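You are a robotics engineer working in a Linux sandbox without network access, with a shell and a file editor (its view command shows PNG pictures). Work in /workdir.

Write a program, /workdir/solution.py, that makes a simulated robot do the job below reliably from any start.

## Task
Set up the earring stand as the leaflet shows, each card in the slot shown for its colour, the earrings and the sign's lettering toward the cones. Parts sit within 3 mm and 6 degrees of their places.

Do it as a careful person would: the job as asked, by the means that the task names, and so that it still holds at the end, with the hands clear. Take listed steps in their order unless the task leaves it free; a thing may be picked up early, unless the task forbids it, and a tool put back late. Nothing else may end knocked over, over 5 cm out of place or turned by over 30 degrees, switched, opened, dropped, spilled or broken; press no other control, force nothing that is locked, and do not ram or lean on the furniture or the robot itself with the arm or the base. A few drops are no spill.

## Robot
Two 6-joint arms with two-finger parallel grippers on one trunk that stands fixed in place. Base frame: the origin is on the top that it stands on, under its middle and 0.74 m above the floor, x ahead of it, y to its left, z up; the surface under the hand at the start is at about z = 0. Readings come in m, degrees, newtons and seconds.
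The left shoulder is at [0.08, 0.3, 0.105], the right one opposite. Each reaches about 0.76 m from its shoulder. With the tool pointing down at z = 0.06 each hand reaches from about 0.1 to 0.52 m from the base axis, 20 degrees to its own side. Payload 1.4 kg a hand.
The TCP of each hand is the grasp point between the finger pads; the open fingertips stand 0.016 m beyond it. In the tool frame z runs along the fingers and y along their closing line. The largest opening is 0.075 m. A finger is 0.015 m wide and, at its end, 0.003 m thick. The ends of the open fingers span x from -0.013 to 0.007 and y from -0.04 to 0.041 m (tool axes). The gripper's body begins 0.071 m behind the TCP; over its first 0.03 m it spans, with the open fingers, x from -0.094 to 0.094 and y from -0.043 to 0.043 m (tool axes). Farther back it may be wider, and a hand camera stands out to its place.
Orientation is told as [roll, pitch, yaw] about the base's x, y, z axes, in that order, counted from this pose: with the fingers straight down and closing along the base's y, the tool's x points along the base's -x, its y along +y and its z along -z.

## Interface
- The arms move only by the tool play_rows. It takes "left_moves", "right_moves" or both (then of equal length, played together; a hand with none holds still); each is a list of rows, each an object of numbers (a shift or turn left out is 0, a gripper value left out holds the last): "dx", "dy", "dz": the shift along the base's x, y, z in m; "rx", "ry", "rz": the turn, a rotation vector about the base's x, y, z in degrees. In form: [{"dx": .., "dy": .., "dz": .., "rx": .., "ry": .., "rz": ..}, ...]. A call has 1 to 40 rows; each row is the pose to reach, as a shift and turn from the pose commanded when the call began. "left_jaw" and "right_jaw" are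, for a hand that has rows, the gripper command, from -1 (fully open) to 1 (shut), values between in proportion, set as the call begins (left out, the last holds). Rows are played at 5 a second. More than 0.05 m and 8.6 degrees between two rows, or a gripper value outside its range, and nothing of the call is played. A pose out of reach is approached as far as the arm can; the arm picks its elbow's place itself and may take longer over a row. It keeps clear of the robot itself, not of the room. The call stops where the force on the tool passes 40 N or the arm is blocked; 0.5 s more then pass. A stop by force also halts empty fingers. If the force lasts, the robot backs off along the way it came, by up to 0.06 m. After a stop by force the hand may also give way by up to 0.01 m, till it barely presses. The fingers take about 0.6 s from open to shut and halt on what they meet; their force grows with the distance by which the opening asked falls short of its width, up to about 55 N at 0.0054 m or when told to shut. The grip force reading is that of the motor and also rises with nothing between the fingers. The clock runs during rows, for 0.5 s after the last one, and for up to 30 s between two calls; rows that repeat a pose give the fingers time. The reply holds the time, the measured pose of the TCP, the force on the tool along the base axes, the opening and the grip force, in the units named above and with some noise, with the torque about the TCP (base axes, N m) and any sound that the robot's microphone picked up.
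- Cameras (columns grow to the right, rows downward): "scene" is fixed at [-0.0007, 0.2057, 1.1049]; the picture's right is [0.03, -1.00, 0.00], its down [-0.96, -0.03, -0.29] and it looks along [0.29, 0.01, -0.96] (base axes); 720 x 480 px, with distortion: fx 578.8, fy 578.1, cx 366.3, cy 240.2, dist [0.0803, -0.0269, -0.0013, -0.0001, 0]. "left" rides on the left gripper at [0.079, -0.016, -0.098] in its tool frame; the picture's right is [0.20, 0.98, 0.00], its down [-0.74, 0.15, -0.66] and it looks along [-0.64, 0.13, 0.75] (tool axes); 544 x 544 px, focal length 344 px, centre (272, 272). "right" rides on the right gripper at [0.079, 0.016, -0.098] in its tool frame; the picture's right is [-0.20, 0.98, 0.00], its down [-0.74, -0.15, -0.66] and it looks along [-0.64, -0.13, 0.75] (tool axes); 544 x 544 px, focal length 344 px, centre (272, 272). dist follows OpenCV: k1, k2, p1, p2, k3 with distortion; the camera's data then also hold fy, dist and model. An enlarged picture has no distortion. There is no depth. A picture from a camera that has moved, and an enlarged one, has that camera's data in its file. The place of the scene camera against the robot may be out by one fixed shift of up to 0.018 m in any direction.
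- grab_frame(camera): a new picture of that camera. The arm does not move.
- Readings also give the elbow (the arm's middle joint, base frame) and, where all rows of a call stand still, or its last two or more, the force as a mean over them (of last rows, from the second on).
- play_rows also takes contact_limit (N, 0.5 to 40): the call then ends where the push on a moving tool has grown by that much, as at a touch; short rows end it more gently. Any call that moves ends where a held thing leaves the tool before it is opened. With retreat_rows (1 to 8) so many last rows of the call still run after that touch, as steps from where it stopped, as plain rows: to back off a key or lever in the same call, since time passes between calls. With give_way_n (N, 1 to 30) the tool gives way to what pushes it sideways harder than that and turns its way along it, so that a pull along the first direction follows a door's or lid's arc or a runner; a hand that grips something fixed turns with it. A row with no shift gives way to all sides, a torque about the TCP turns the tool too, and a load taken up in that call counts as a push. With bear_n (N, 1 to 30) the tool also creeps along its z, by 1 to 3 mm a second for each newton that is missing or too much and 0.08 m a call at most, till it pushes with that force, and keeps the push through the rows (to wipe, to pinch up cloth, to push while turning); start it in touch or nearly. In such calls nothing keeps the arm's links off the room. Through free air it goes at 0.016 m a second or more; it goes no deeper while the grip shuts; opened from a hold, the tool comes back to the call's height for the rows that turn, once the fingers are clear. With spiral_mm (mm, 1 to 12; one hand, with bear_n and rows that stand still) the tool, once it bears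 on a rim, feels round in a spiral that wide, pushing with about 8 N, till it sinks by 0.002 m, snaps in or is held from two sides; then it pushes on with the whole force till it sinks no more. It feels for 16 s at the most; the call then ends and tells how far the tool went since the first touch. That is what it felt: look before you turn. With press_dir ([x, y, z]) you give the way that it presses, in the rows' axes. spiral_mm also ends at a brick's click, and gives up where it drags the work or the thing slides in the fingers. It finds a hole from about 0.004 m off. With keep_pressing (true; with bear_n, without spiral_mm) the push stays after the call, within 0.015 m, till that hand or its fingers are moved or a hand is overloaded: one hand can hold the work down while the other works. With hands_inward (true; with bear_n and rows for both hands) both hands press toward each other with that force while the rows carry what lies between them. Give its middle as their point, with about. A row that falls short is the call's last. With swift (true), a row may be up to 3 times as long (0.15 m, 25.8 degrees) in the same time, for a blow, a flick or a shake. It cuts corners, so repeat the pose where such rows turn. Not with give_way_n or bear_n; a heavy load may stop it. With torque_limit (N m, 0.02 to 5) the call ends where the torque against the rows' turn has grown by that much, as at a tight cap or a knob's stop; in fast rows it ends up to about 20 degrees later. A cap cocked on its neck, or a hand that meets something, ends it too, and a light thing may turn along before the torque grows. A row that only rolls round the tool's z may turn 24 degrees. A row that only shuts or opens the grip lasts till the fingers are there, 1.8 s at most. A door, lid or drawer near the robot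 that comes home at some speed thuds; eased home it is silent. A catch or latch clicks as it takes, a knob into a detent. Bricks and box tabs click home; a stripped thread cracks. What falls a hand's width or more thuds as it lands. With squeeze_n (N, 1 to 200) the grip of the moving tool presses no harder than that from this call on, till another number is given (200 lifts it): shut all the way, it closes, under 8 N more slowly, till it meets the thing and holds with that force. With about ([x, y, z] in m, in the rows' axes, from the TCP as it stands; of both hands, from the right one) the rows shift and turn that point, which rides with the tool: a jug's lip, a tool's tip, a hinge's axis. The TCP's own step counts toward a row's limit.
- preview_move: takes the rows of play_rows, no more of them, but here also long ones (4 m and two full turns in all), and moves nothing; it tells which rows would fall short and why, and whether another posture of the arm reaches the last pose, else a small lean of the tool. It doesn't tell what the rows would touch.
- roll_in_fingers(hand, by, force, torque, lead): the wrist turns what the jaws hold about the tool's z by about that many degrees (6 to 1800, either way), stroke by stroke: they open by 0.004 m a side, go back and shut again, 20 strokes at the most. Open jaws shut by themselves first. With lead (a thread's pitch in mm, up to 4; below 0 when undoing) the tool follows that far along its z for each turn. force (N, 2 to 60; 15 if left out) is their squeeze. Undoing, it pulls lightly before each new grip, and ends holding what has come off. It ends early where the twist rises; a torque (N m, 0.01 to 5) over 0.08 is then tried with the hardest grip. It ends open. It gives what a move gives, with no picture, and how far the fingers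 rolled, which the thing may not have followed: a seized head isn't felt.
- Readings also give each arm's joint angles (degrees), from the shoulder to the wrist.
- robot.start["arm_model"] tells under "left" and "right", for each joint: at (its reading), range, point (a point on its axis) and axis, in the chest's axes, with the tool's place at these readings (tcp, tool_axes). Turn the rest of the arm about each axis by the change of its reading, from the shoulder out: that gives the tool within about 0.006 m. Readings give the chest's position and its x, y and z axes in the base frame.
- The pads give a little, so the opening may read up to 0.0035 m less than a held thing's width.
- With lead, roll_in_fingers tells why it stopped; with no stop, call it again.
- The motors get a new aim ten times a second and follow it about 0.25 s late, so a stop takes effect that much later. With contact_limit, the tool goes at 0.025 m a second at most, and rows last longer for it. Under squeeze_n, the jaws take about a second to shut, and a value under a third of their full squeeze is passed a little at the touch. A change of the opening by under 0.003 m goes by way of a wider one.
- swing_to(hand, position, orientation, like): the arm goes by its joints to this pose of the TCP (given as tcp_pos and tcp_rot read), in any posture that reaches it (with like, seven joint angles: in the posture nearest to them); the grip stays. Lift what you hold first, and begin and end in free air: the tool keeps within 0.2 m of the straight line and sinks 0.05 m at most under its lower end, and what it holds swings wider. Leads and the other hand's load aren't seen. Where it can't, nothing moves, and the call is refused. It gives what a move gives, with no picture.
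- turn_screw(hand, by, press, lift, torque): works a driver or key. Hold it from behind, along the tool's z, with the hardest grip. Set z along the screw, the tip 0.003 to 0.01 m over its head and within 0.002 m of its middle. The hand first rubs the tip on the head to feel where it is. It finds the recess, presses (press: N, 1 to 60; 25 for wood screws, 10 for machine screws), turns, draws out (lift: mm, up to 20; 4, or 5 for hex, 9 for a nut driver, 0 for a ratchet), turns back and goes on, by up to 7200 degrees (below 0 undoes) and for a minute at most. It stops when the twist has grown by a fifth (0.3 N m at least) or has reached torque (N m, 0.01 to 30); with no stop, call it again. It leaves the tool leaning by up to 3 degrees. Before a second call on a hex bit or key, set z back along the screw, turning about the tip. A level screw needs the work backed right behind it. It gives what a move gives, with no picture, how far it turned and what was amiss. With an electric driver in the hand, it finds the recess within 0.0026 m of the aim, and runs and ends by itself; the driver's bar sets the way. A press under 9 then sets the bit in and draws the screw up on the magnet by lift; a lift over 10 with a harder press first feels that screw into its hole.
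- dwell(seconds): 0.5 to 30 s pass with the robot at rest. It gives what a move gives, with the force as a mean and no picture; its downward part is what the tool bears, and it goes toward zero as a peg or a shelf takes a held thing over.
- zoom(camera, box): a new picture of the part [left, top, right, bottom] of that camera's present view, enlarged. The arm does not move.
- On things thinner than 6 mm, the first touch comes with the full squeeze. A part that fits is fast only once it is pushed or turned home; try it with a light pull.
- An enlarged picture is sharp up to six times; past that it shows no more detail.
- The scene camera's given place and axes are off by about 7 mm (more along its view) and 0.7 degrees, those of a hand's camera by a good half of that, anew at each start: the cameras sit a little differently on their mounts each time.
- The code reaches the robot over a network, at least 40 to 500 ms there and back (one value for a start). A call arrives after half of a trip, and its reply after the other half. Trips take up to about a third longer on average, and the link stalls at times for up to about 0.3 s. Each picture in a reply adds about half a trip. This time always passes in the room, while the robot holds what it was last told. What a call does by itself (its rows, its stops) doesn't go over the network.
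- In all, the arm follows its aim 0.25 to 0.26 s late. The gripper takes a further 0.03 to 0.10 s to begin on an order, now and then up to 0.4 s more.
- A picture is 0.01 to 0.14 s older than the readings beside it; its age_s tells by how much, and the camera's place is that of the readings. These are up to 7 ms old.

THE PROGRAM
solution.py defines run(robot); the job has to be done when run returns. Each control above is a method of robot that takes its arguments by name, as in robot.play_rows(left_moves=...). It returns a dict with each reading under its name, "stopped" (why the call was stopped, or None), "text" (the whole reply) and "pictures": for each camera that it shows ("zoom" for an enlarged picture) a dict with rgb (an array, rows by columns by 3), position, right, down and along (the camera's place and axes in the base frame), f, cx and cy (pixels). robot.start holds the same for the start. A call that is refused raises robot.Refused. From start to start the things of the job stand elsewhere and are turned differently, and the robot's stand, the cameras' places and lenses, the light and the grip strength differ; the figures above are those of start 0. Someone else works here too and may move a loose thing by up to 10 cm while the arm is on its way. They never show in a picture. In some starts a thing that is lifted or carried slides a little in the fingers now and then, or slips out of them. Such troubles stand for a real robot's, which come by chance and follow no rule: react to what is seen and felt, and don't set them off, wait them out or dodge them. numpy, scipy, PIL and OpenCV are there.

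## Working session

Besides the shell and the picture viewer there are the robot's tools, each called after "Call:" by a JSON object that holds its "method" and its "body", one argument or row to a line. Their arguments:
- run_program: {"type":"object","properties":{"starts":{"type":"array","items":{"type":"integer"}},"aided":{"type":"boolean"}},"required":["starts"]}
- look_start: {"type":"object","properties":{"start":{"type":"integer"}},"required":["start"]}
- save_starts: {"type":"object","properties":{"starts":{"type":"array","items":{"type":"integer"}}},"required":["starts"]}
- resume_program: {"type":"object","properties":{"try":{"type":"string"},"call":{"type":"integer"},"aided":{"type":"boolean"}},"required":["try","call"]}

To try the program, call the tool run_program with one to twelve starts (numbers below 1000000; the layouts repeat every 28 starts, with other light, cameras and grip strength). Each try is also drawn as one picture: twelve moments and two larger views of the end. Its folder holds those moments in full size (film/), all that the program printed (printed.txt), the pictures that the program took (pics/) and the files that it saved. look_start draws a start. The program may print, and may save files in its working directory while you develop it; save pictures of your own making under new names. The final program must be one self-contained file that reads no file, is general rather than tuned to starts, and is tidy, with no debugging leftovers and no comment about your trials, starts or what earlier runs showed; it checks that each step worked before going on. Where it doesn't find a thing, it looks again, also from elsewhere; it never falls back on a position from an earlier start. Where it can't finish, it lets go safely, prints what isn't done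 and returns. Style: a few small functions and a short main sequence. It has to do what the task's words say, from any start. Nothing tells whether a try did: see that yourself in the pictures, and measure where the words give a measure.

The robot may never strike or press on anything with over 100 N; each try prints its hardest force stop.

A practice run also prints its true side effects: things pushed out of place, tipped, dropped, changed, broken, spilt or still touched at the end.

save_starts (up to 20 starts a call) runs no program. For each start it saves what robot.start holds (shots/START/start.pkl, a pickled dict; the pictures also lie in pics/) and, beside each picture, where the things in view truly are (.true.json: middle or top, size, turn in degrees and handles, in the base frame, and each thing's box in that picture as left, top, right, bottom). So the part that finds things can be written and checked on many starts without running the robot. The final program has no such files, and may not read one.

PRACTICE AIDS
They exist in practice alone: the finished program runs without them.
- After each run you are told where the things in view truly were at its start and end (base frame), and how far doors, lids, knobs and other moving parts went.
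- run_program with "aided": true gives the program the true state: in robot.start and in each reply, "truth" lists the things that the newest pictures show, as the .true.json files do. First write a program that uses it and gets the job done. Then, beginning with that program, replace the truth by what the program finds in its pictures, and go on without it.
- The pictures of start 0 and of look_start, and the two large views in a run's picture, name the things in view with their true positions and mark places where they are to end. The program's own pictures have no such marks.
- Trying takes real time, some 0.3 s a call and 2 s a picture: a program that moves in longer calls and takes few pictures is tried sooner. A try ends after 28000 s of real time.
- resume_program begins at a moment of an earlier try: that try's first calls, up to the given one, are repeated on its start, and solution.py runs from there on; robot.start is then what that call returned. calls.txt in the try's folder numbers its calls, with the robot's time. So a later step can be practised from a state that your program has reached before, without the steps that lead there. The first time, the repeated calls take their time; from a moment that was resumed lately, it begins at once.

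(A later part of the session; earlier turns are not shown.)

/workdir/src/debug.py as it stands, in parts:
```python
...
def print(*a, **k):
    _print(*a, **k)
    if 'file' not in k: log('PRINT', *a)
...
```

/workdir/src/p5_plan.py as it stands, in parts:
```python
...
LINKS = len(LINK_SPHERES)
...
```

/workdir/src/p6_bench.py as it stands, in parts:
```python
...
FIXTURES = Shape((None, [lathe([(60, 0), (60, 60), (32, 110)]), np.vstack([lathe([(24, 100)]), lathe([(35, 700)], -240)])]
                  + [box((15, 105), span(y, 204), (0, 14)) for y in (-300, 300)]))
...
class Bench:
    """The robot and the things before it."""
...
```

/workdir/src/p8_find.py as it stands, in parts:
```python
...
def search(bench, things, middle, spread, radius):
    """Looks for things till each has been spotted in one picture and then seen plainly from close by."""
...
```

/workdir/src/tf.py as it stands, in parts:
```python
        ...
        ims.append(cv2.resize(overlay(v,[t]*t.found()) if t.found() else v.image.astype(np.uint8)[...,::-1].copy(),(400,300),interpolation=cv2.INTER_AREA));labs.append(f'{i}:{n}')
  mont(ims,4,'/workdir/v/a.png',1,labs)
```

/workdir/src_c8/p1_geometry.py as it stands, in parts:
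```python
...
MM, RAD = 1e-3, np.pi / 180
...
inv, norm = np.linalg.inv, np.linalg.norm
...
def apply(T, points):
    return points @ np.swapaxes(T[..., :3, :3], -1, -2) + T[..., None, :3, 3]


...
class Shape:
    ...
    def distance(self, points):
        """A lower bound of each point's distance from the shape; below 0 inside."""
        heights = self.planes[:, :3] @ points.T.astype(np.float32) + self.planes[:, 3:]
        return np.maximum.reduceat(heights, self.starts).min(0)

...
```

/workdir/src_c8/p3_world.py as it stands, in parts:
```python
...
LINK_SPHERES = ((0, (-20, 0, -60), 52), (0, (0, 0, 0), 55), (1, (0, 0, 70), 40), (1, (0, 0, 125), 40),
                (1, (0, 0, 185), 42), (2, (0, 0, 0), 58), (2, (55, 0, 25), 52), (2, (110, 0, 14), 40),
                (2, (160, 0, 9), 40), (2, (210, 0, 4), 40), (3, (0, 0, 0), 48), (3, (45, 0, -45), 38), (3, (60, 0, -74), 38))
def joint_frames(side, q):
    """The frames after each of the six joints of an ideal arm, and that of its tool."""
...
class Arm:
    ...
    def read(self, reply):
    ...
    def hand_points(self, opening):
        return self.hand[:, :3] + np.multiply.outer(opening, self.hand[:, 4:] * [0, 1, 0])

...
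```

```bash
cd /workdir/src; export OMP_NUM_THREADS=1; cat > /tmp/a.py <<'E'
import sys,re; sys.argv=['x']
exec(open('/workdir/src/th.py').read())
out=pickle.load(open('/workdir/runs/022_start134/probe.pkl','rb'))
from collections import Counter
C=Counter();rows=[]
b=Bench(R0(0))
def sph(side,q):
    F=joint_frames(side,q);a=b.arms[side<0]
    m=np.vstack([apply(F[l],np.array([p])*MM) for l,p,_ in LINK_SPHERES]+[apply(F[-1],a.hand_points(.075))]);r=np.r_[[x*MM for *_,x in LINK_SPHERES],a.hand[:,3]]
    return m,r
for side,path,t in out:
    m=re.search(r'\(row (\d+): ([^;]*);',t);why_=m[2] if m else t[:30];C[why_]+=1
    if m and 'body' in why_:
        q=path[int(m[1])-1];M,r=sph(side,q);g=FIXTURES.distance(M[2:])-r[2:];i=g.argmin()+2
        own=(cdist(M[LINKS:],M[:6])-r[LINKS:,None]-r[:6]).min()
        rows.append((g.min()*1e3,own*1e3,i,*(M[i]*1e3),(M[6:,2]-r[6:]).min()*1e3))
print(C)
np.set_printoptions(precision=0,suppress=True,linewidth=200)
R=np.array(sorted(rows));print(np.percentile(R[:,0],[0,10,25,50,75,90,100]));print(R[-25:])
E
python /tmp/a.py
```

```text
Counter({"the arm would meet the robot's body": 148, 'every row is in reach': 78, 'the arm would meet the other arm': 24, 'joint 4 at its end (1 is at the shoulder)': 6, 'the arm is stretched': 3, 'joint 6 at its end (1 is at the shoulder)': 1})
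[-31. -14.  -5.   4.  32.  44.  73.]
[[  38.  228.  115.  -61.  -44.  460.  362.]
 [  38.  225.   58. -126.   19.  597.  360.]
 [  39.  225.   58. -125.   18.  597.  360.]
 [  39.  222.   84. -100.    3.  552.  365.]
 [  40.  224.   84.  -97.   -4.  548.  367.]
 [  40.  225.   58. -123.   17.  597.  360.]
 [  41.  227.  115.  -56.   35.  469.  366.]
 [  42.   34.   15.  149.  185.   11.   10.]
 [  42.   -1.   12.   93.  -41.  152.   54.]
 [  42.  225.  115.  -64.   49.  471.  366.]
 [  47.   12.   58.  128.  200.   63.   61.]
 [  47.  228.  115.  -60.   49.  479.  364.]
 [  49.  224.   84.  -91.    2.  556.  364.]
 [  49.  226.   69. -106.   -4.  584.  363.]
 [  49.  228.  115.  -51.  -43.  468.  362.]
 [  50.  225.  115.  -53.  -48.  469.  366.]
 [  50.  227.  115.  -44.  -33.  468.  365.]
 [  52.  228.  115.  -37.   27.  458.  363.]
 [  55.  223.  115.  -38.   44.  453.  365.]
 [  62.  228.   50.  -75.  -10.  566.  365.]
 [  64.    1.   98.  -61.  363.   89.   45.]
 [  64.  227.  115.  -27.  -34.  461.  363.]
 [  69.  227.   93.  -71.   18.  572.  365.]
 [  70.    4.  115.   81.  222.  106.   84.]
 [  73.   -2.   58.   24. -230.   89.   87.]]
```

```bash
cd /workdir/src; export OMP_NUM_THREADS=1; cat >> /tmp/a.py <<'E'
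OK=[];BAD=[]
for side,path,t in out:
    m=re.search(r'\(row (\d+): ([^;]*);',t)
    n=int(m[1])-1 if m else 40
    for q in path[max(4,n-12):n]: OK.append(sph(side,q))
    if m and 'body' in m[2]:
        M,r=sph(side,path[n]);own=(cdist(M[LINKS:],M[:6])-r[LINKS:,None]-r[:6]).min()
        if own>.016 and (M[6:,2]-r[6:]).min()>.016: BAD.append((M,r))
r=OK[0][1][2:];OK=np.array([m[2:] for m,_ in OK]);BAD=np.array([m[2:] for m,_ in BAD]);print(OK.shape,BAD.shape)
import matplotlib; matplotlib.use('Agg'); import matplotlib.pyplot as P
fig,ax=P.subplots(1,2,figsize=(14,8))
xs,zs=np.meshgrid(np.arange(-.3,.2,.005),np.arange(0,.75,.005))
from scipy.spatial import cKDTree
def free(pts):
    g=np.full(len(pts),9.)
    for R in np.unique(r):
        g=np.minimum(g,cKDTree(OK[:,r==R].reshape(-1,3)).query(pts)[0]-R)
    return g
g=free(np.c_[xs.ravel(),0*xs.ravel(),zs.ravel()]).reshape(xs.shape);c=ax[0].contourf(xs,zs,g*1e3,np.arange(-10,101,10));P.colorbar(c);ax[0].set_aspect(1)
ys,zs=np.meshgrid(np.arange(-.3,.3,.005),np.arange(0,.3,.005))
g=free(np.c_[0*ys.ravel(),ys.ravel(),zs.ravel()]).reshape(ys.shape);ax[1].contourf(ys,zs,g*1e3,np.arange(-10,101,10));ax[1].set_aspect(1)
P.savefig('/workdir/v/a.png')
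from scipy.optimize import differential_evolution
def cap(X,a,b_):
    d=b_-a;t=((X-a)@d/(d@d)).clip(0,1);return (norm(X-a-t[...,None]*d,axis=-1)-r).min(1)
def gap(X,p): return np.minimum(cap(X,np.array([0,0,0.]),np.array([0,0,p[0]]))-p[1],cap(X,np.array([p[2],0,.1]),np.array([p[3],0,.8]))-p[4])
OKs=OK[(FIXTURES.distance(OK.reshape(-1,3)).reshape(len(OK),-1)-r).min(1)<.08]
res=differential_evolution(lambda p:(-gap(OKs,p)).clip(0,.02).sum()+gap(BAD,p).clip(0,.02).sum()*2,[(0,.2),(.02,.12),(-.1,.1),(-.4,.1),(.01,.12)],maxiter=25,popsize=8,seed=1)
print(res.x*1e3,res.fun*1e3,np.percentile(gap(BAD,res.x)*1e3,[50,75,90,100]),np.percentile(gap(OKs,res.x)*1e3,[0,1,5]))
E
python /tmp/a.py 2>&1 | tail -4
```

```text
  File "/tmp/a.py", line 29, in <module>
    import matplotlib; matplotlib.use('Agg'); import matplotlib.pyplot as P
    ^^^^^^^^^^^^^^^^^
ModuleNotFoundError: No module named 'matplotlib'
```

```bash
cd /workdir/src; export OMP_NUM_THREADS=1; python - <<'E'
s=open('/tmp/a.py').read()
s=s.replace("import matplotlib; matplotlib.use('Agg'); import matplotlib.pyplot as P\nfig,ax=P.subplots(1,2,figsize=(14,8))\n","")
s=s.replace(";c=ax[0].contourf(xs,zs,g*1e3,np.arange(-10,101,10));P.colorbar(c);ax[0].set_aspect(1)",";print('\\n'.join('%3d '%(z[0]*1e3)+''.join('.' if v<.012 else str(min(9,int(v*100))) for v in row[::2]) for z,row in list(zip(zs,g))[::-6]))")
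s=s.replace(";ax[1].contourf(ys,zs,g*1e3,np.arange(-10,101,10));ax[1].set_aspect(1)",";print('\\n'.join('%3d '%(z[0]*1e3)+''.join('.' if v<.012 else str(min(9,int(v*100))) for v in row[::2]) for z,row in list(zip(zs,g))[::-4]))").replace("P.savefig('/workdir/v/a.png')","")
open('/tmp/a.py','w').write(s)
E
python /tmp/a.py 2>&1 | tail -43
```

```text
 [  73.   -2.   58.   24. -230.   89.   87.]]
(2282, 125, 3) (136, 125, 3)
745 99999999999999999999999999888888777666666778888888
715 99999999999999999988777666655555444443344455555556
685 99999999999888777665555443332222211111122333222223
655 999999988776655554332222221......................1
625 99998776554433333221..............................
595 99887654332112211.................................
565 9876654321...111..................................
535 987654321....121..................................
505 987654321.....121.................................
475 998765432211...121................................
445 9998766543321....121..............................
415 9999876554321.....1...............................
385 999998776543221....11.............................
355 9999987654321......111............................
325 99999876543321....1232............................
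295 99999987765443333334321...........................
265 999999998877666666654321..........................
235 99999999999999988765543211........................
205 99999999999999887665443211........................
175 9999999999999877654433332211......................
145 99999999999987665432221122321.....................
115 99999999999876544321.....111221...................
 85 9999999999987654321.......1123321.................
 55 9999999999987654321......1233432211...............
 25 999999999999876654333223222334443332211...........
295 ............................................................
275 ............................................................
255 ............................................................
235 ............................................................
215 ............................................................
195 ............................................................
175 ............................................................
155 ............................................................
135 ............................................................
115 .............................111............................
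 95 .......11..................1122211................11.......1
 75 211112232211..............1233333211...........1223333222222
 55 433333444322111.......122233333333221........112344554443344
 35 55555565543322211.112223323334444333221111122233455666655556
 15 777777766554433222223343333344555444333333334455567777777778
[  87.   36.  -29. -216.   24.] 2466.2857004902135 [  3.  16.  30. 119.] [-14.  -7.  -1.]
```

```bash
cd /workdir/src; cat p4_vision.py
```

```text
# ---------------------------------------------------------------- seeing

Edges = namedtuple("Edges", "points pixels normals owners")
Guess = namedtuple("Guess", "pose spread score", defaults=[1])
GOOD_MATCH = 0.6
ASKEW = (4, 4, 10, 8, 8, 5)  # the spread of a guess at a thing that has fallen on others


class View:
    """A picture, with the camera that took it and the things that may show in it."""

    def __init__(self, picture, camera, things, arms):
        self.image, self.camera = picture["rgb"].astype(np.float32), camera
        self.f, self.centre = picture["f"], np.array([picture["cx"], picture["cy"]]) - 0.5
        self.size, self.things, self.arms = np.array(self.image.shape[1::-1]), things, arms

    def project(self, points):
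        return self.f * points[..., :2] / np.maximum(points[..., 2:], 1e-3) + self.centre

    def rays(self, pixels):
        return np.c_[(pixels - self.centre) / self.f, np.ones(len(pixels))]

    def inside(self, pixels, rim=0):
        return ((pixels >= rim) & (pixels < self.size - 1 - rim)).all(-1)

    def eye(self):
        return self.camera.pose()[:3, 3]

    def blocked(self, points, berth=0.0):
        """Which points of the room the arms hide."""
        hidden = np.zeros(len(points), bool)
        for arm in self.arms:
            middles, radii = arm.spheres()
            k = radii > (0.035 if arm is self.camera.parent else 0.008)
            hidden |= behind(self.eye(), middles[k], radii[k] + berth, points)
        return hidden

    def scene(self):
        """Each thing that has a place, with its pose in the camera's axes."""
        back = inv(self.camera.pose())
        return {thing: back @ thing.pose() for thing in self.things if thing.found()}

    def render(self, scene, pixels):
        """The depth, colour and surface normal to expect at these pixels."""
        rays = self.rays(pixels)
        depth, colour, normal = np.full(len(rays), np.inf), np.full(rays.shape, np.nan), np.zeros(rays.shape)
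        for thing, T in scene.items():
            far, face = thing.shape.cast(-T[:3, 3] @ T[:3, :3], rays @ T[:3, :3])
            k = far < depth
            depth[k], colour[k] = far[k], thing.shape.colours[face[k]]
            normal[k] = thing.shape.planes[face[k], :3] @ T[:3, :3].T
        return depth, colour, normal


def sample(image, pixels):
    flat = np.resize(pixels.astype(np.float32), (pixels.size // 2048 + 1, 1024, 2))
    values = cv2.remap(image, flat, None, cv2.INTER_LINEAR, borderMode=cv2.BORDER_REPLICATE)
    return values.reshape((-1,) + image.shape[2:])[:pixels.size // 2].reshape(pixels.shape[:-1] + image.shape[2:])


def behind(eye, middles, radii, points):
    """Which points of the room these spheres hide from the eye."""
    far = norm(points - eye, axis=1)[:, None]
    along = (points - eye) @ (middles - eye).T / far
    aside = ((middles - eye) ** 2).sum(1) - along ** 2
    return ((aside < radii ** 2) & (along > 0) & (along < far)).any(1)


def outline(view, scene, things, step=7):
    """Points on those edges of the things that should show in the picture."""
    points, directions, owners = [], [], []
    for index, thing in enumerate(things):
        T, edges = scene[thing], thing.shape.edges
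        first, second = [((inv(T)[:3, 3] - edges[:, 0]) * edges[:, k]).sum(1) > 0 for k in (2, 3)]
        edges = edges[np.where((edges[:, 2] * edges[:, 3]).sum(1) < 0.8, first | second, first != second)]
        a, b = apply(T, edges[:, 0]), apply(T, edges[:, 1])
        counts = (3 * norm(b - a, axis=1) * view.f / np.maximum((a + b)[:, 2] / 2, 0.1) / step).astype(int) + 1
        k = np.repeat(np.arange(len(counts)), counts)
        share = (np.arange(len(k)) - (np.cumsum(counts) - counts)[k] + 0.5) / counts[k]
        points.append(a[k] + share[:, None] * (b - a)[k])
        directions.append((b - a)[k] / counts[k, None])
        owners.append(np.full(len(k), index))
    P, D, owners = np.vstack(points), np.vstack(directions), np.concatenate(owners)
    normals = (D[:, :2] * P[:, 2:] - P[:, :2] * D[:, 2:])[:, ::-1] * [1, -1]
    lengths = norm(normals, axis=1) + 1e-12
    run = np.cumsum(view.f * lengths / np.maximum(P[:, 2], 0.02) ** 2) // step
    edges = Edges(P, view.project(P), normals / lengths[:, None], owners)
    edges = some(edges, (P[:, 2] > 0.02) & view.inside(edges.pixels, 3) & (np.diff(run, prepend=0) > 0))
    depth, colour, normal = [np.split(v, 2) for v in view.render(scene, astride(edges, 0.05))]
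    with np.errstate(invalid="ignore"):
        crease = (abs(depth[0] - depth[1]) > MM) | ((normal[0] * normal[1]).sum(1) < 0.8)
    alike = (colour[0] == colour[1]).all(1)
    front = (crease | ~alike) & (abs(np.minimum(*depth) - edges.points[:, 2]) < MM)
    edges, alike = some(edges, front), alike[front]
    alone = np.equal(*np.split(view.render(scene, astride(edges, 3))[1], 2)).all(1)
    return some(edges, (alone | ~alike) & ~view.blocked(apply(view.camera.pose(), edges.points), 0.003))


def some(edges, which):
    return Edges(*[column[which] for column in edges])


def astride(edges, pixels):
    return np.vstack([edges.pixels + pixels * edges.normals, edges.pixels - pixels * edges.normals])


def stress_hue(logs):
    return logs @ np.float32(2 * np.eye(3) - 1 / 3)


def contrast(view, scene, edges, pixels):
    """The step in log colour to expect across each edge point, whatever the shading; what is unknown counts as grey."""
    a, b = np.split(np.log(view.render(scene, astride(edges, pixels))[1] + 15), 2)
    hue = np.nan_to_num(a - a.mean(1, keepdims=True)) - np.nan_to_num(b - b.mean(1, keepdims=True))
    light = np.nan_to_num((a - b).mean(1, keepdims=True))
    return 2 * hue + light - np.clip(light, -0.25, 0.25)


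def sensitivity(view, things, edges, root):
    """How each edge point moves and turns, and its edge shifts in the picture, with the belief's modes."""
    back, own = adjoint(inv(view.camera.pose())), view.camera.motion()
    motion = np.array([back @ (thing.motion() - own) @ root for thing in things])[edges.owners]
    P = edges.points
    across = np.c_[edges.normals, -(edges.normals * P[:, :2]).sum(1) / P[:, 2]] * view.f / P[:, 2:]
    return motion, np.einsum("nk,nkm->nm", np.c_[across, np.cross(P, across)], motion)


def agreement(seen, expected):
    """How well steps in log colour agree with the expected ones, from about 0 to 1."""
    size = norm(expected, axis=-1)
    sure = np.clip(size / 0.5 - 0.3, 0, 1)
    strength = np.sqrt(np.einsum("...k,...k", seen, seen))
    along = np.einsum("...nk,nk->...n", seen, (expected / (size[:, None] + 1e-9)).astype(np.float32))
    return sure * np.maximum(along, -0.05) / (strength + 0.15 + 0.2 * size) + (1 - sure) * 0.4 * strength / (strength + 0.2)


def coarse_fit(view, scene, things, edges, root):
    """The mix of the belief's modes that lays the edges best on the picture, by annealed random search."""
    edges = some(edges, rng.permutation(len(edges.points))[:240])
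    motion, slopes = sensitivity(view, things, edges, root)
    variances, modes = np.linalg.eigh(slopes.T @ slopes / len(slopes))
    spread, modes = np.sqrt(abs(variances[::-1])), modes.T[::-1]
    if spread[0] < 0.8:
        return np.zeros(root.shape[1])
    count = min(9, (spread > 0.4).sum())
    spread, modes = spread[:count], modes[:count]
    motion = np.moveaxis(motion @ modes.T, -1, 0)
    moves = (motion[..., :3] + np.cross(motion[..., 3:], edges.points)).astype(np.float32)
    turns, points = motion[..., 3:].astype(np.float32), edges.points.astype(np.float32)
    width = np.clip(norm(spread) / 3, 1.5, 9)
    trials = rng.normal(size=(int(np.clip(40 * norm(spread) ** 1.5, 300, 2500)), count))
    trials[0] = 0
    while True:
        expected = contrast(view, scene, edges, width)
        image = stress_hue(np.log(cv2.GaussianBlur(view.image, (0, 0), 0.4 * width) + 15))
        for _ in range(2):
            move, turn = [np.tensordot(trials.astype(np.float32), part, 1) for part in (moves, turns)]
            pixels = view.project(points + move + np.cross(turn, move) / 2)
            steps = sample(image, pixels + width * edges.normals) - sample(image, pixels - width * edges.normals)
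            score = np.where(view.inside(pixels), agreement(steps, expected), 0.15).mean(1) - 0.003 * (trials ** 2).sum(1)
            best = trials[np.argsort(-score)[:30]]
            noise = rng.normal(size=(400, count)) / np.sqrt(2 + (spread / (0.7 * width)) ** 2)
            trials = np.vstack([best, best[(rng.random(400) ** 2 * 30).astype(int)] + noise])
        if width <= 1.5:
            return best[0] @ modes
        width = max(1.5, width * 0.6)


def measure(view, edges, expected, reach):
    """How far from each edge point, along its normal, the picture has such an edge, and how plainly."""
    places = np.arange(-reach - 1.5, reach + 1.6, 0.5)
    line = edges.pixels + places[:, None, None] * edges.normals
    profile = sum(sample(view.image, line + aside * edges.normals[:, ::-1] * [1, -1]) for aside in range(-3, 4, 2)) / 4
    steps, places = stress_hue((profile[4:] - profile[:-4]) / (profile.mean(0) + 15)), places[2:-2]
    size, strength = norm(expected, axis=1), norm(steps, axis=2)
    cosine = np.einsum("tnk,nk->tn", steps, expected) / (size * strength + 1e-9)
    steps = strength * np.where(size > 0.35, np.clip(4 * cosine, 0, 1), 1)
    peaks = np.where((steps[1:-1] >= steps[2:]) & (steps[1:-1] > steps[:-2]), steps[1:-1], 0)
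    k = (peaks * np.exp(-(places[1:-1, None] / reach) ** 2)).argmax(0)
    each = np.arange(len(k))
    a, b, c = steps[k, each], steps[k + 1, each], steps[k + 2, each]
    weights = np.clip((peaks[k, each] - 0.04) / 0.2, 0, 1)
    return np.where(weights > 0, places[k + 1] + 0.25 * (c - a) / np.maximum(2 * b - a - c, 1e-6), 0), weights


def align(view, things, search=True):
    """Corrects the belief by the things' edges. Tells of each thing that should show how well it matched."""
    belief = view.camera.belief
    before, root, scene = belief.x.copy(), belief.root(), view.scene()
    edges, step = outline(view, scene, things), 7
    if len(edges.points) < 60:
        edges, step = outline(view, scene, things, 3), 3
    if len(edges.points) < 10:
        return {}
    mix = coarse_fit(view, scene, things, edges, root) if search else np.zeros(root.shape[1])
    for reach in (3, 2):
        belief.x = before + root @ mix
        scene = view.scene()
        edges = outline(view, scene, things, step)
        if len(edges.points) < 10:
            belief.x = before
            return {}
        expected = contrast(view, scene, edges, 1.5)
        offsets, weights = measure(view, edges, expected, reach)
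        slopes = sensitivity(view, things, edges, root)[1]
        offsets += slopes @ mix
        counts = np.bincount(edges.owners, minlength=len(things))
        trust = weights / (0.3 + (0.25 * MM * view.f / edges.points[:, 2]) ** 2) / (7 / step + counts[edges.owners] / 60)
        for width in (2, 1.2, 0.8, 0.6):
            weighted = slopes.T * trust / (1 + ((offsets - slopes @ mix) / width) ** 2) ** 2
            mix = np.linalg.solve(weighted @ slopes + np.eye(len(mix)), weighted @ offsets)
    plain = np.clip(norm(expected, axis=1) / 0.6, 0.15, 1)
    tolerance = np.maximum(1, 0.4 * MM * view.f / edges.points[:, 2])
    found = (weights > 0.2) & (abs(offsets - slopes @ mix) < tolerance)
    due, met = [np.bincount(edges.owners, w, len(things)) for w in (plain, plain * found)]
    match = met / (due + 1e-9)
    enough = due + counts / 2 >= 10
    weighted = weighted * ((match > GOOD_MATCH) & enough)[edges.owners]
    gain = inv(weighted @ slopes + np.eye(len(mix)))
    belief.x, belief.cov = before + root @ gain @ weighted @ offsets, root @ gain @ root.T
    return {thing: match[i] for i, thing in enumerate(things) if enough[i]}


def tone(logs):
    """Log colours weighted so that hue counts much and shade little."""
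    return logs @ (3 * np.eye(3) - 2.6 / 3)


def clues(view, colour):
    """For every other pixel: the place that it shows, whether a thing could rest there, how far its colour leans from
    the expected toward this one, how much that proves, and the edges that nothing known explains (at twice their angle)."""
    logs, wanted = np.log(cv2.GaussianBlur(view.image, (0, 0), 0.9) + 15), np.log(np.add(colour, 15))
    down, across = [part[::2, ::2].reshape(-1, 3) for part in np.gradient(stress_hue(logs), axis=(0, 1))]
    size, seen = logs[::2, ::2].shape[:2], logs[::2, ::2].reshape(-1, 3)
    pixels = np.indices(size).reshape(2, -1)[::-1].T * 2.0
    depth, expected, normals = view.render(view.scene(), pixels)
    places = apply(view.camera.pose(), view.rays(pixels) * depth.clip(0, 9)[:, None])
    expected[view.blocked(places)] = np.nan
    plain = np.isin(expected[:, 0], [c[0] for c in (GREY, SLATE, BEECH, TEAK, WALNUT)])
    level = plain & in_reach(places) & (normals @ view.camera.pose()[2, :3] > 0.9)
    known = cv2.morphologyEx(np.nan_to_num(expected[:, 0]).reshape(size), cv2.MORPH_GRADIENT, np.ones((5, 5))).ravel() > 0
    (share, proof), expected = np.zeros((2, len(pixels)), np.float32), np.log(expected + 15)
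    for usual in np.unique(expected[~np.isnan(expected[:, 0])], axis=0):
        k, step = (expected == usual).all(1), tone(wanted - usual)
        off = tone(seen[k] - np.median(seen[k & level if level[k].any() else k], axis=0))
        along = off @ step / (step @ step + 0.05)
        share[k] = along * np.exp(-(norm(off - along[:, None] * step, axis=1) / max(0.7, 0.45 * norm(step))) ** 2)
        proof[k] = (3 * share[k] - 1).clip(-1, 1) * (step @ step) / (step @ step + 0.3)
    faint = 0.002 + 0.01 * np.nan_to_num(norm(stress_hue(wanted - expected), axis=1) - 0.6).clip(0, None) ** 2
    edges = np.c_[(across ** 2 - down ** 2).sum(1), 2 * (across * down).sum(1)]
    edges *= (plain & ~known)[:, None] / ((across ** 2 + down ** 2).sum(1) + faint)[:, None]
    return places, level, *[np.float32(each).reshape(*size, *each.shape[1:]) for each in (share.clip(-2, 2), proof, edges)]


def in_reach(points):
    return (abs(points[..., :2] - [0.33, 0.1]) < [0.33, 0.65]).all(-1)


def rim(shape, berth):
    """Points on a shape's outer edges, the normals of their faces, and points that far along, inside and outside."""
    a, b, first, second = np.moveaxis(shape.edges, 1, 0)
    run = np.cumsum(norm(b - a, axis=1) * norm(first - second, axis=1).clip(0.6, None))
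    k = np.searchsorted(run, np.linspace(0, run[-1], 400, endpoint=False))
    points, normals = a[k] + (np.arange(400)[:, None] * 0.618 % 1) * (b - a)[k], np.array([first[k], second[k]])
    along = berth * (b - a)[k] / norm((b - a)[k], axis=1, keepdims=True)
    out = berth * normals.sum(0) / (1 + (normals[0] * normals[1]).sum(1, keepdims=True))
    k = np.flatnonzero((shape.distance(points + out / 9) > berth / 10) & (shape.distance(points + 2 * normals[0] * berth) > berth))
    k = k[::len(k) // 100 + 1]
    return normals[:, k], np.float32([points, points + along, points - out, points + out])[:, k]


def rim_scores(view, shape, poses, berth, share, edges):
    """How well the shape's outline at each pose lies on edges, with its colour inside and another outside."""
    normals, points = rim(shape, berth)
    T = np.float32(inv(view.camera.pose()) @ poses)
    eyes = -np.einsum("nji,nj->ni", T[:, :3, :3], T[:, :3, 3])
    rows, columns = np.nonzero(np.not_equal(*[eyes @ normal.T > (points[0] * normal).sum(1) for normal in normals]))
    on, along, inner, outer = [np.float32(view.project(apply(T, each)[rows, columns])) / 2 + 1 for each in points]
    blur = max(0.8, 0.25 * berth * view.f / np.median(T[:, 2, 3]))
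    field = np.pad(cv2.GaussianBlur(edges, (0, 0), blur) * (0.5 + blur), ((1, 1), (1, 1), (0, 0)))
    (dx, dy), seen = (along - on).T, sample(field, on)
    lying = (seen[:, 0] * (dy ** 2 - dx ** 2) - 2 * seen[:, 1] * dx * dy) / (dx ** 2 + dy ** 2 + 1e-9)
    inner, outer = [sample(np.pad(share, 1), each) for each in (inner, outer)]
    scores = np.tanh(2 * lying) + 0.5 * np.tanh(4 * (inner - outer)) + 0.25 * inner.clip(0, 0.7)
    return np.bincount(rows, scores, len(poses)) / (np.bincount(rows, minlength=len(poses)) + 1)


def cover_scores(view, shape, poses, proof):
    """How much proof of its colour the shape covers at each pose, and how broad a face it shows there."""
    T, sizes = np.float32(inv(view.camera.pose()) @ poses), shape.high - shape.low
    breadth = abs(np.einsum("nji,nj->ni", T[:, :3, :3], T[:, :3, 3])) @ (sizes.min() / sizes) / norm(T[:, :3, 3], axis=1)
    points = rng.uniform(shape.low, shape.high, (400, 3))
    pixels = view.project(apply(T, np.float32(points[shape.distance(points) < 0][:60]))) / 2 + 1
    return sample(np.pad(proof, 1), pixels).mean(1) * breadth, breadth


def relief(view):
    """A function that tells how high the known things stand below points of the room."""
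    corner, cell, count, eye = np.array([-0.3, -0.7]), 0.004, 400, np.array([0.3, 0.1, 100])
    rays = box(*corner[:, None] + cell * np.arange(count), [0]) - eye
    heights = np.zeros(len(rays))
    for thing in view.things:
        if thing.found() and thing.parent not in view.arms:
            back = inv(thing.pose())
            heights = np.maximum(heights, eye[2] * (1 - thing.shape.cast(apply(back, eye[None])[0], rays @ back[:3, :3].T)[0]))
    heights = cv2.dilate(np.float32(heights.reshape(count, count).T), np.ones((2, 2)))
    return lambda points: sample(heights, ((points[..., :2] - corner) / cell + 0.5).round())


def sink(shape, poses, ground):
    """The poses of a shape's middle after it has sunk to the ground and tipped as far as that brings it lower."""
    centre = shape.grid.mean(0)
    points = np.float32(np.vstack([shape.corners[::len(shape.corners) // 40 + 1], rim(shape, MM)[1][0]]) - centre)
    poses = poses @ shift(*centre - shape.middle)
    lowest = shift(z=9) @ poses
    for softness in np.max(shape.high - shape.low) * np.geomspace(0.08, 0.005, 10):
        levers = points @ np.float32(poses[:, :3, :3].transpose(0, 2, 1))
        heights = ground(levers + np.float32(poses[:, None, :3, 3])) - levers[..., 2]
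        poses[:, 2, 3] = heights.max(1)
        lowest = np.where(poses[:, 2:3, 3:] < lowest[:, 2:3, 3:], poses, lowest)
        pushes = np.exp((heights - heights.max(1, keepdims=True)) / np.float32(softness))[..., None] * levers[..., :2]
        slope = 1.5 * softness * np.linalg.solve(pushes.transpose(0, 2, 1) @ levers[..., :2] + 1e-5 * EYE[:2, :2], pushes.sum(1)[..., None])
        poses[:, :3, :3] = Rotation.from_rotvec(np.cross(np.c_[slope[..., 0].clip(-0.4, 0.4), np.zeros(len(poses))], [0, 0, 1])).as_matrix() @ poses[:, :3, :3]
    return lowest @ shift(*shape.middle - centre)


def scatter(view, thing, places, odds):
    """Many poses for a thing's middle, each resting on the line of sight to one of these places; and which of its rests each is."""
    places, ways = rng.choice(places, 20000, p=odds / odds.sum()), rng.integers(len(thing.rests), size=20000)
    rests, eye = (np.array([rest.pose for rest in thing.rests]) @ shift(*thing.shape.middle))[ways], view.eye()
    middles = places + (eye - places) * ((rests[:, 2, 3] - places[:, 2].clip(None, 0)) / (eye[2] - places[:, 2]))[:, None]
    rests[:, :3, 3] = 0
    return shift(*middles.T) @ rot("z", rng.uniform(*thing.headings, len(ways))) @ rests, ways


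def hunt(view, thing, count=5):
    """Guesses at where the thing rests, from unexpected edges and colours in the picture."""
    shape, (places, level, share, proof, edges) = thing.shape, clues(view, thing.shape.colour)
    sizes, askew = shape.high - shape.low, np.array([rest.spread is ASKEW for rest in thing.rests])
    level &= askew.any() | (places[:, 2] < 0.03)
    if level.sum() < 100:
        return []
    width = 0.15 * np.median(sizes) * view.f / np.median(norm(places[level] - view.eye(), axis=1))
    odds = cv2.GaussianBlur(norm(edges, axis=2), (0, 0), min(40, width)) * (0.3 + share.clip(0, 0.7))
    poses, ways = scatter(view, thing, places[level], odds.ravel()[level].astype(float) ** 1.5 + 1e-9)
    ground, end = askew.any() and relief(view), np.diag(sizes / 2)[[sizes.argmax()]]
    falling, edges = askew[ways], edges - askew.any() * cv2.GaussianBlur(edges, (0, 0), 12)
    for berth in np.median(sizes) * np.array([0.2, 0.15, 0.12, 0.1]) / (1 + np.median(sizes) / 0.3):
        if falling.any():
            poses[falling] = sink(shape, poses[falling], ground)
        scores = rim_scores(view, shape, poses @ shift(*-shape.middle), berth, share, edges)
        if askew.any():
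            cover, breadth = cover_scores(view, shape, poses @ shift(*-shape.middle), proof)
            scores = scores * (0.3 + 1.4 * breadth).clip(0, 1) + cover
        order, best, ends = np.argsort(-scores), [], apply(poses, end)[:, 0]
        while len(order) and len(best) < 5 * count:
            best.append(order[0])
            apart = (abs(apply(inv(poses[order[0]]), ends[order]) - end) / (sizes + 0.01)).max(1)
            order = order[(apart > 0.25) | (ways[order] != ways[order[0]])]
        guesses = [Guess(poses[i] @ shift(*-shape.middle), thing.rests[ways[i]].spread, scores[i]) for i in best]
        poses, ways = np.repeat(poses[best], 100, axis=0), np.repeat(ways[best], 100)
        noise = rng.normal(size=(len(ways), 7)) * rng.random((len(ways), 1)) * (np.arange(len(ways)) % 100 > 0)[:, None]
        noise[:, 2:5] *= askew[ways, None]
        poses[:, :2, 3] += poses[:, :2, sizes.argmax()] * noise[:, 6:] * sizes.max() / 8
        poses[:, :3, 3] += berth * noise[:, :3] * [1.5, 1.5, 0.5]
        poses[:, :3, :3] = Rotation.from_rotvec(3 * berth / sizes.max() * noise[:, 3:6]).as_matrix() @ poses[:, :3, :3]
        falling = askew[ways] & (np.arange(len(ways)) % 2 == 1)
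    return [guess for guess in guesses if guess.score > 0.3 and not overlaps(view, thing, guess.pose)][:count]


def overlaps(view, thing, pose):
    """Whether the thing at that pose would share its room with the table or another thing."""
    def within(a, T, b):
        return np.mean(b.distance(apply(T, a.middle + 0.7 * (a.grid - a.middle))) < 0) > 0.15

    others = [other for other in view.things
              if other.found() and thing not in (other, other.parent) and other.shape not in (TABLE, FIXTURES)]
    return apply(pose, thing.shape.grid)[:, 2].mean() < -0.006 or any(
        within(thing.shape, inv(other.pose()) @ pose, other.shape) or within(other.shape, inv(pose) @ other.pose(), thing.shape)
        for other in others)


def lay(thing, pose, spread):
    """Puts a thing at a pose in the room, with doubt about its middle."""
    pivot = shift(*apply(pose, thing.shape.middle[None])[0])
    return thing.put(None, pivot, np.array(spread), inv(pivot) @ pose)


def shown(view, thing):
    """The share of a thing that is in the picture and not behind an arm."""
    points = apply(thing.pose(), thing.shape.grid)
    local = apply(inv(view.camera.pose()), points)
    return np.mean(view.inside(view.project(local)) & (local[:, 2] > 0.02) & ~view.blocked(points))


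def best_fit(view, thing, guesses):
    """The guess that matches the picture best, refined and scored anew. The belief stays as it was."""
    belief, fits = thing.belief, [Guess(None, None, 0)]
    kept = (*belief.saved(), thing.parent, thing.pivot, thing.rest, thing.eyes)
    for pose, spread, score in guesses:
        belief.x, belief.cov = kept[0].copy(), 0 * kept[1]
        match = align(view, [lay(thing, pose, spread)]).get(thing, 0)
        if not overlaps(view, thing, thing.pose()):
            fits.append(Guess(thing.pose(), spread, match * min(1, 0.4 + 0.7 * shown(view, thing)) * min(1, 0.6 + 0.5 * score)))
    belief.x, belief.cov, thing.parent, thing.pivot, thing.rest, thing.eyes = kept
    return max(fits, key=lambda fit: fit.score)


def spot(view, things, guesses=()):
    """Places those of the things that show in the picture, the plainest first, and returns them."""
    placed, left = [], list(things)
    while left:
        sorts = {thing.shape: thing for thing in left}.values()
        fits = [(best_fit(view, thing, [*guesses, *hunt(view, thing)]), thing) for thing in sorts]
        for fit, thing in sorted(fits, key=lambda pair: -pair[0].score):
            if fit.score > GOOD_MATCH and not overlaps(view, thing, fit.pose):
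                align(view, [lay(thing, fit.pose, (60, 60, *fit.spread[2:5], 15 * bool(fit.spread[5])))], search=False)
                thing.eyes = [view.eye()]
                placed.append(thing)
        shapes = [thing.shape for thing in sorts if thing in placed]
        left = [thing for thing in left if thing.shape in shapes and thing not in placed]
    return placed


def turned_about(thing):
    middle = shift(*thing.shape.middle)
    return middle @ rot("z", 180) @ inv(middle)


def face_right(view, thing):
    """Turns a thing about in the belief if it matches the picture better that way."""
    scores = [best_fit(view, thing, [Guess(thing.pose() @ turn, (3, 3, 1, 0.5, 0.5, 1))]).score for turn in (EYE, turned_about(thing))]
    if scores[1] > max(scores[0] + 0.1, 0.8):
        thing.rest = thing.rest @ turned_about(thing)
        thing.doubt((3, 3, 0, 0, 0, 1))


def mark_score(view, marks, pose):
    """How plainly the marks of a part at that pose stand out from the face around them; 0 if they can't show."""
    points, on = apply(pose, np.vstack([marks.on, marks.off]) * MM), np.arange(len(marks.on) + len(marks.off)) < len(marks.on)
    local, sight = apply(inv(view.camera.pose()), points), view.eye() - points.mean(0)
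    pixels = view.project(local)
    k = view.inside(pixels) & ~view.blocked(points) & (view.render(view.scene(), pixels)[0] > local[:, 2] - 0.015)
    if sight @ pose[:3, :3] @ marks.facing < 0.55 * norm(sight) or min(k[on].mean(), k[~on].mean()) < 0.4:
        return 0
    logs = stress_hue(np.log(sample(view.image, pixels) + 15))
    odd = norm(logs - np.median(logs[k & ~on], axis=0), axis=1).clip(0, 1)
    return odd[k & on].mean() - odd[k & ~on].mean() - 0.15
```

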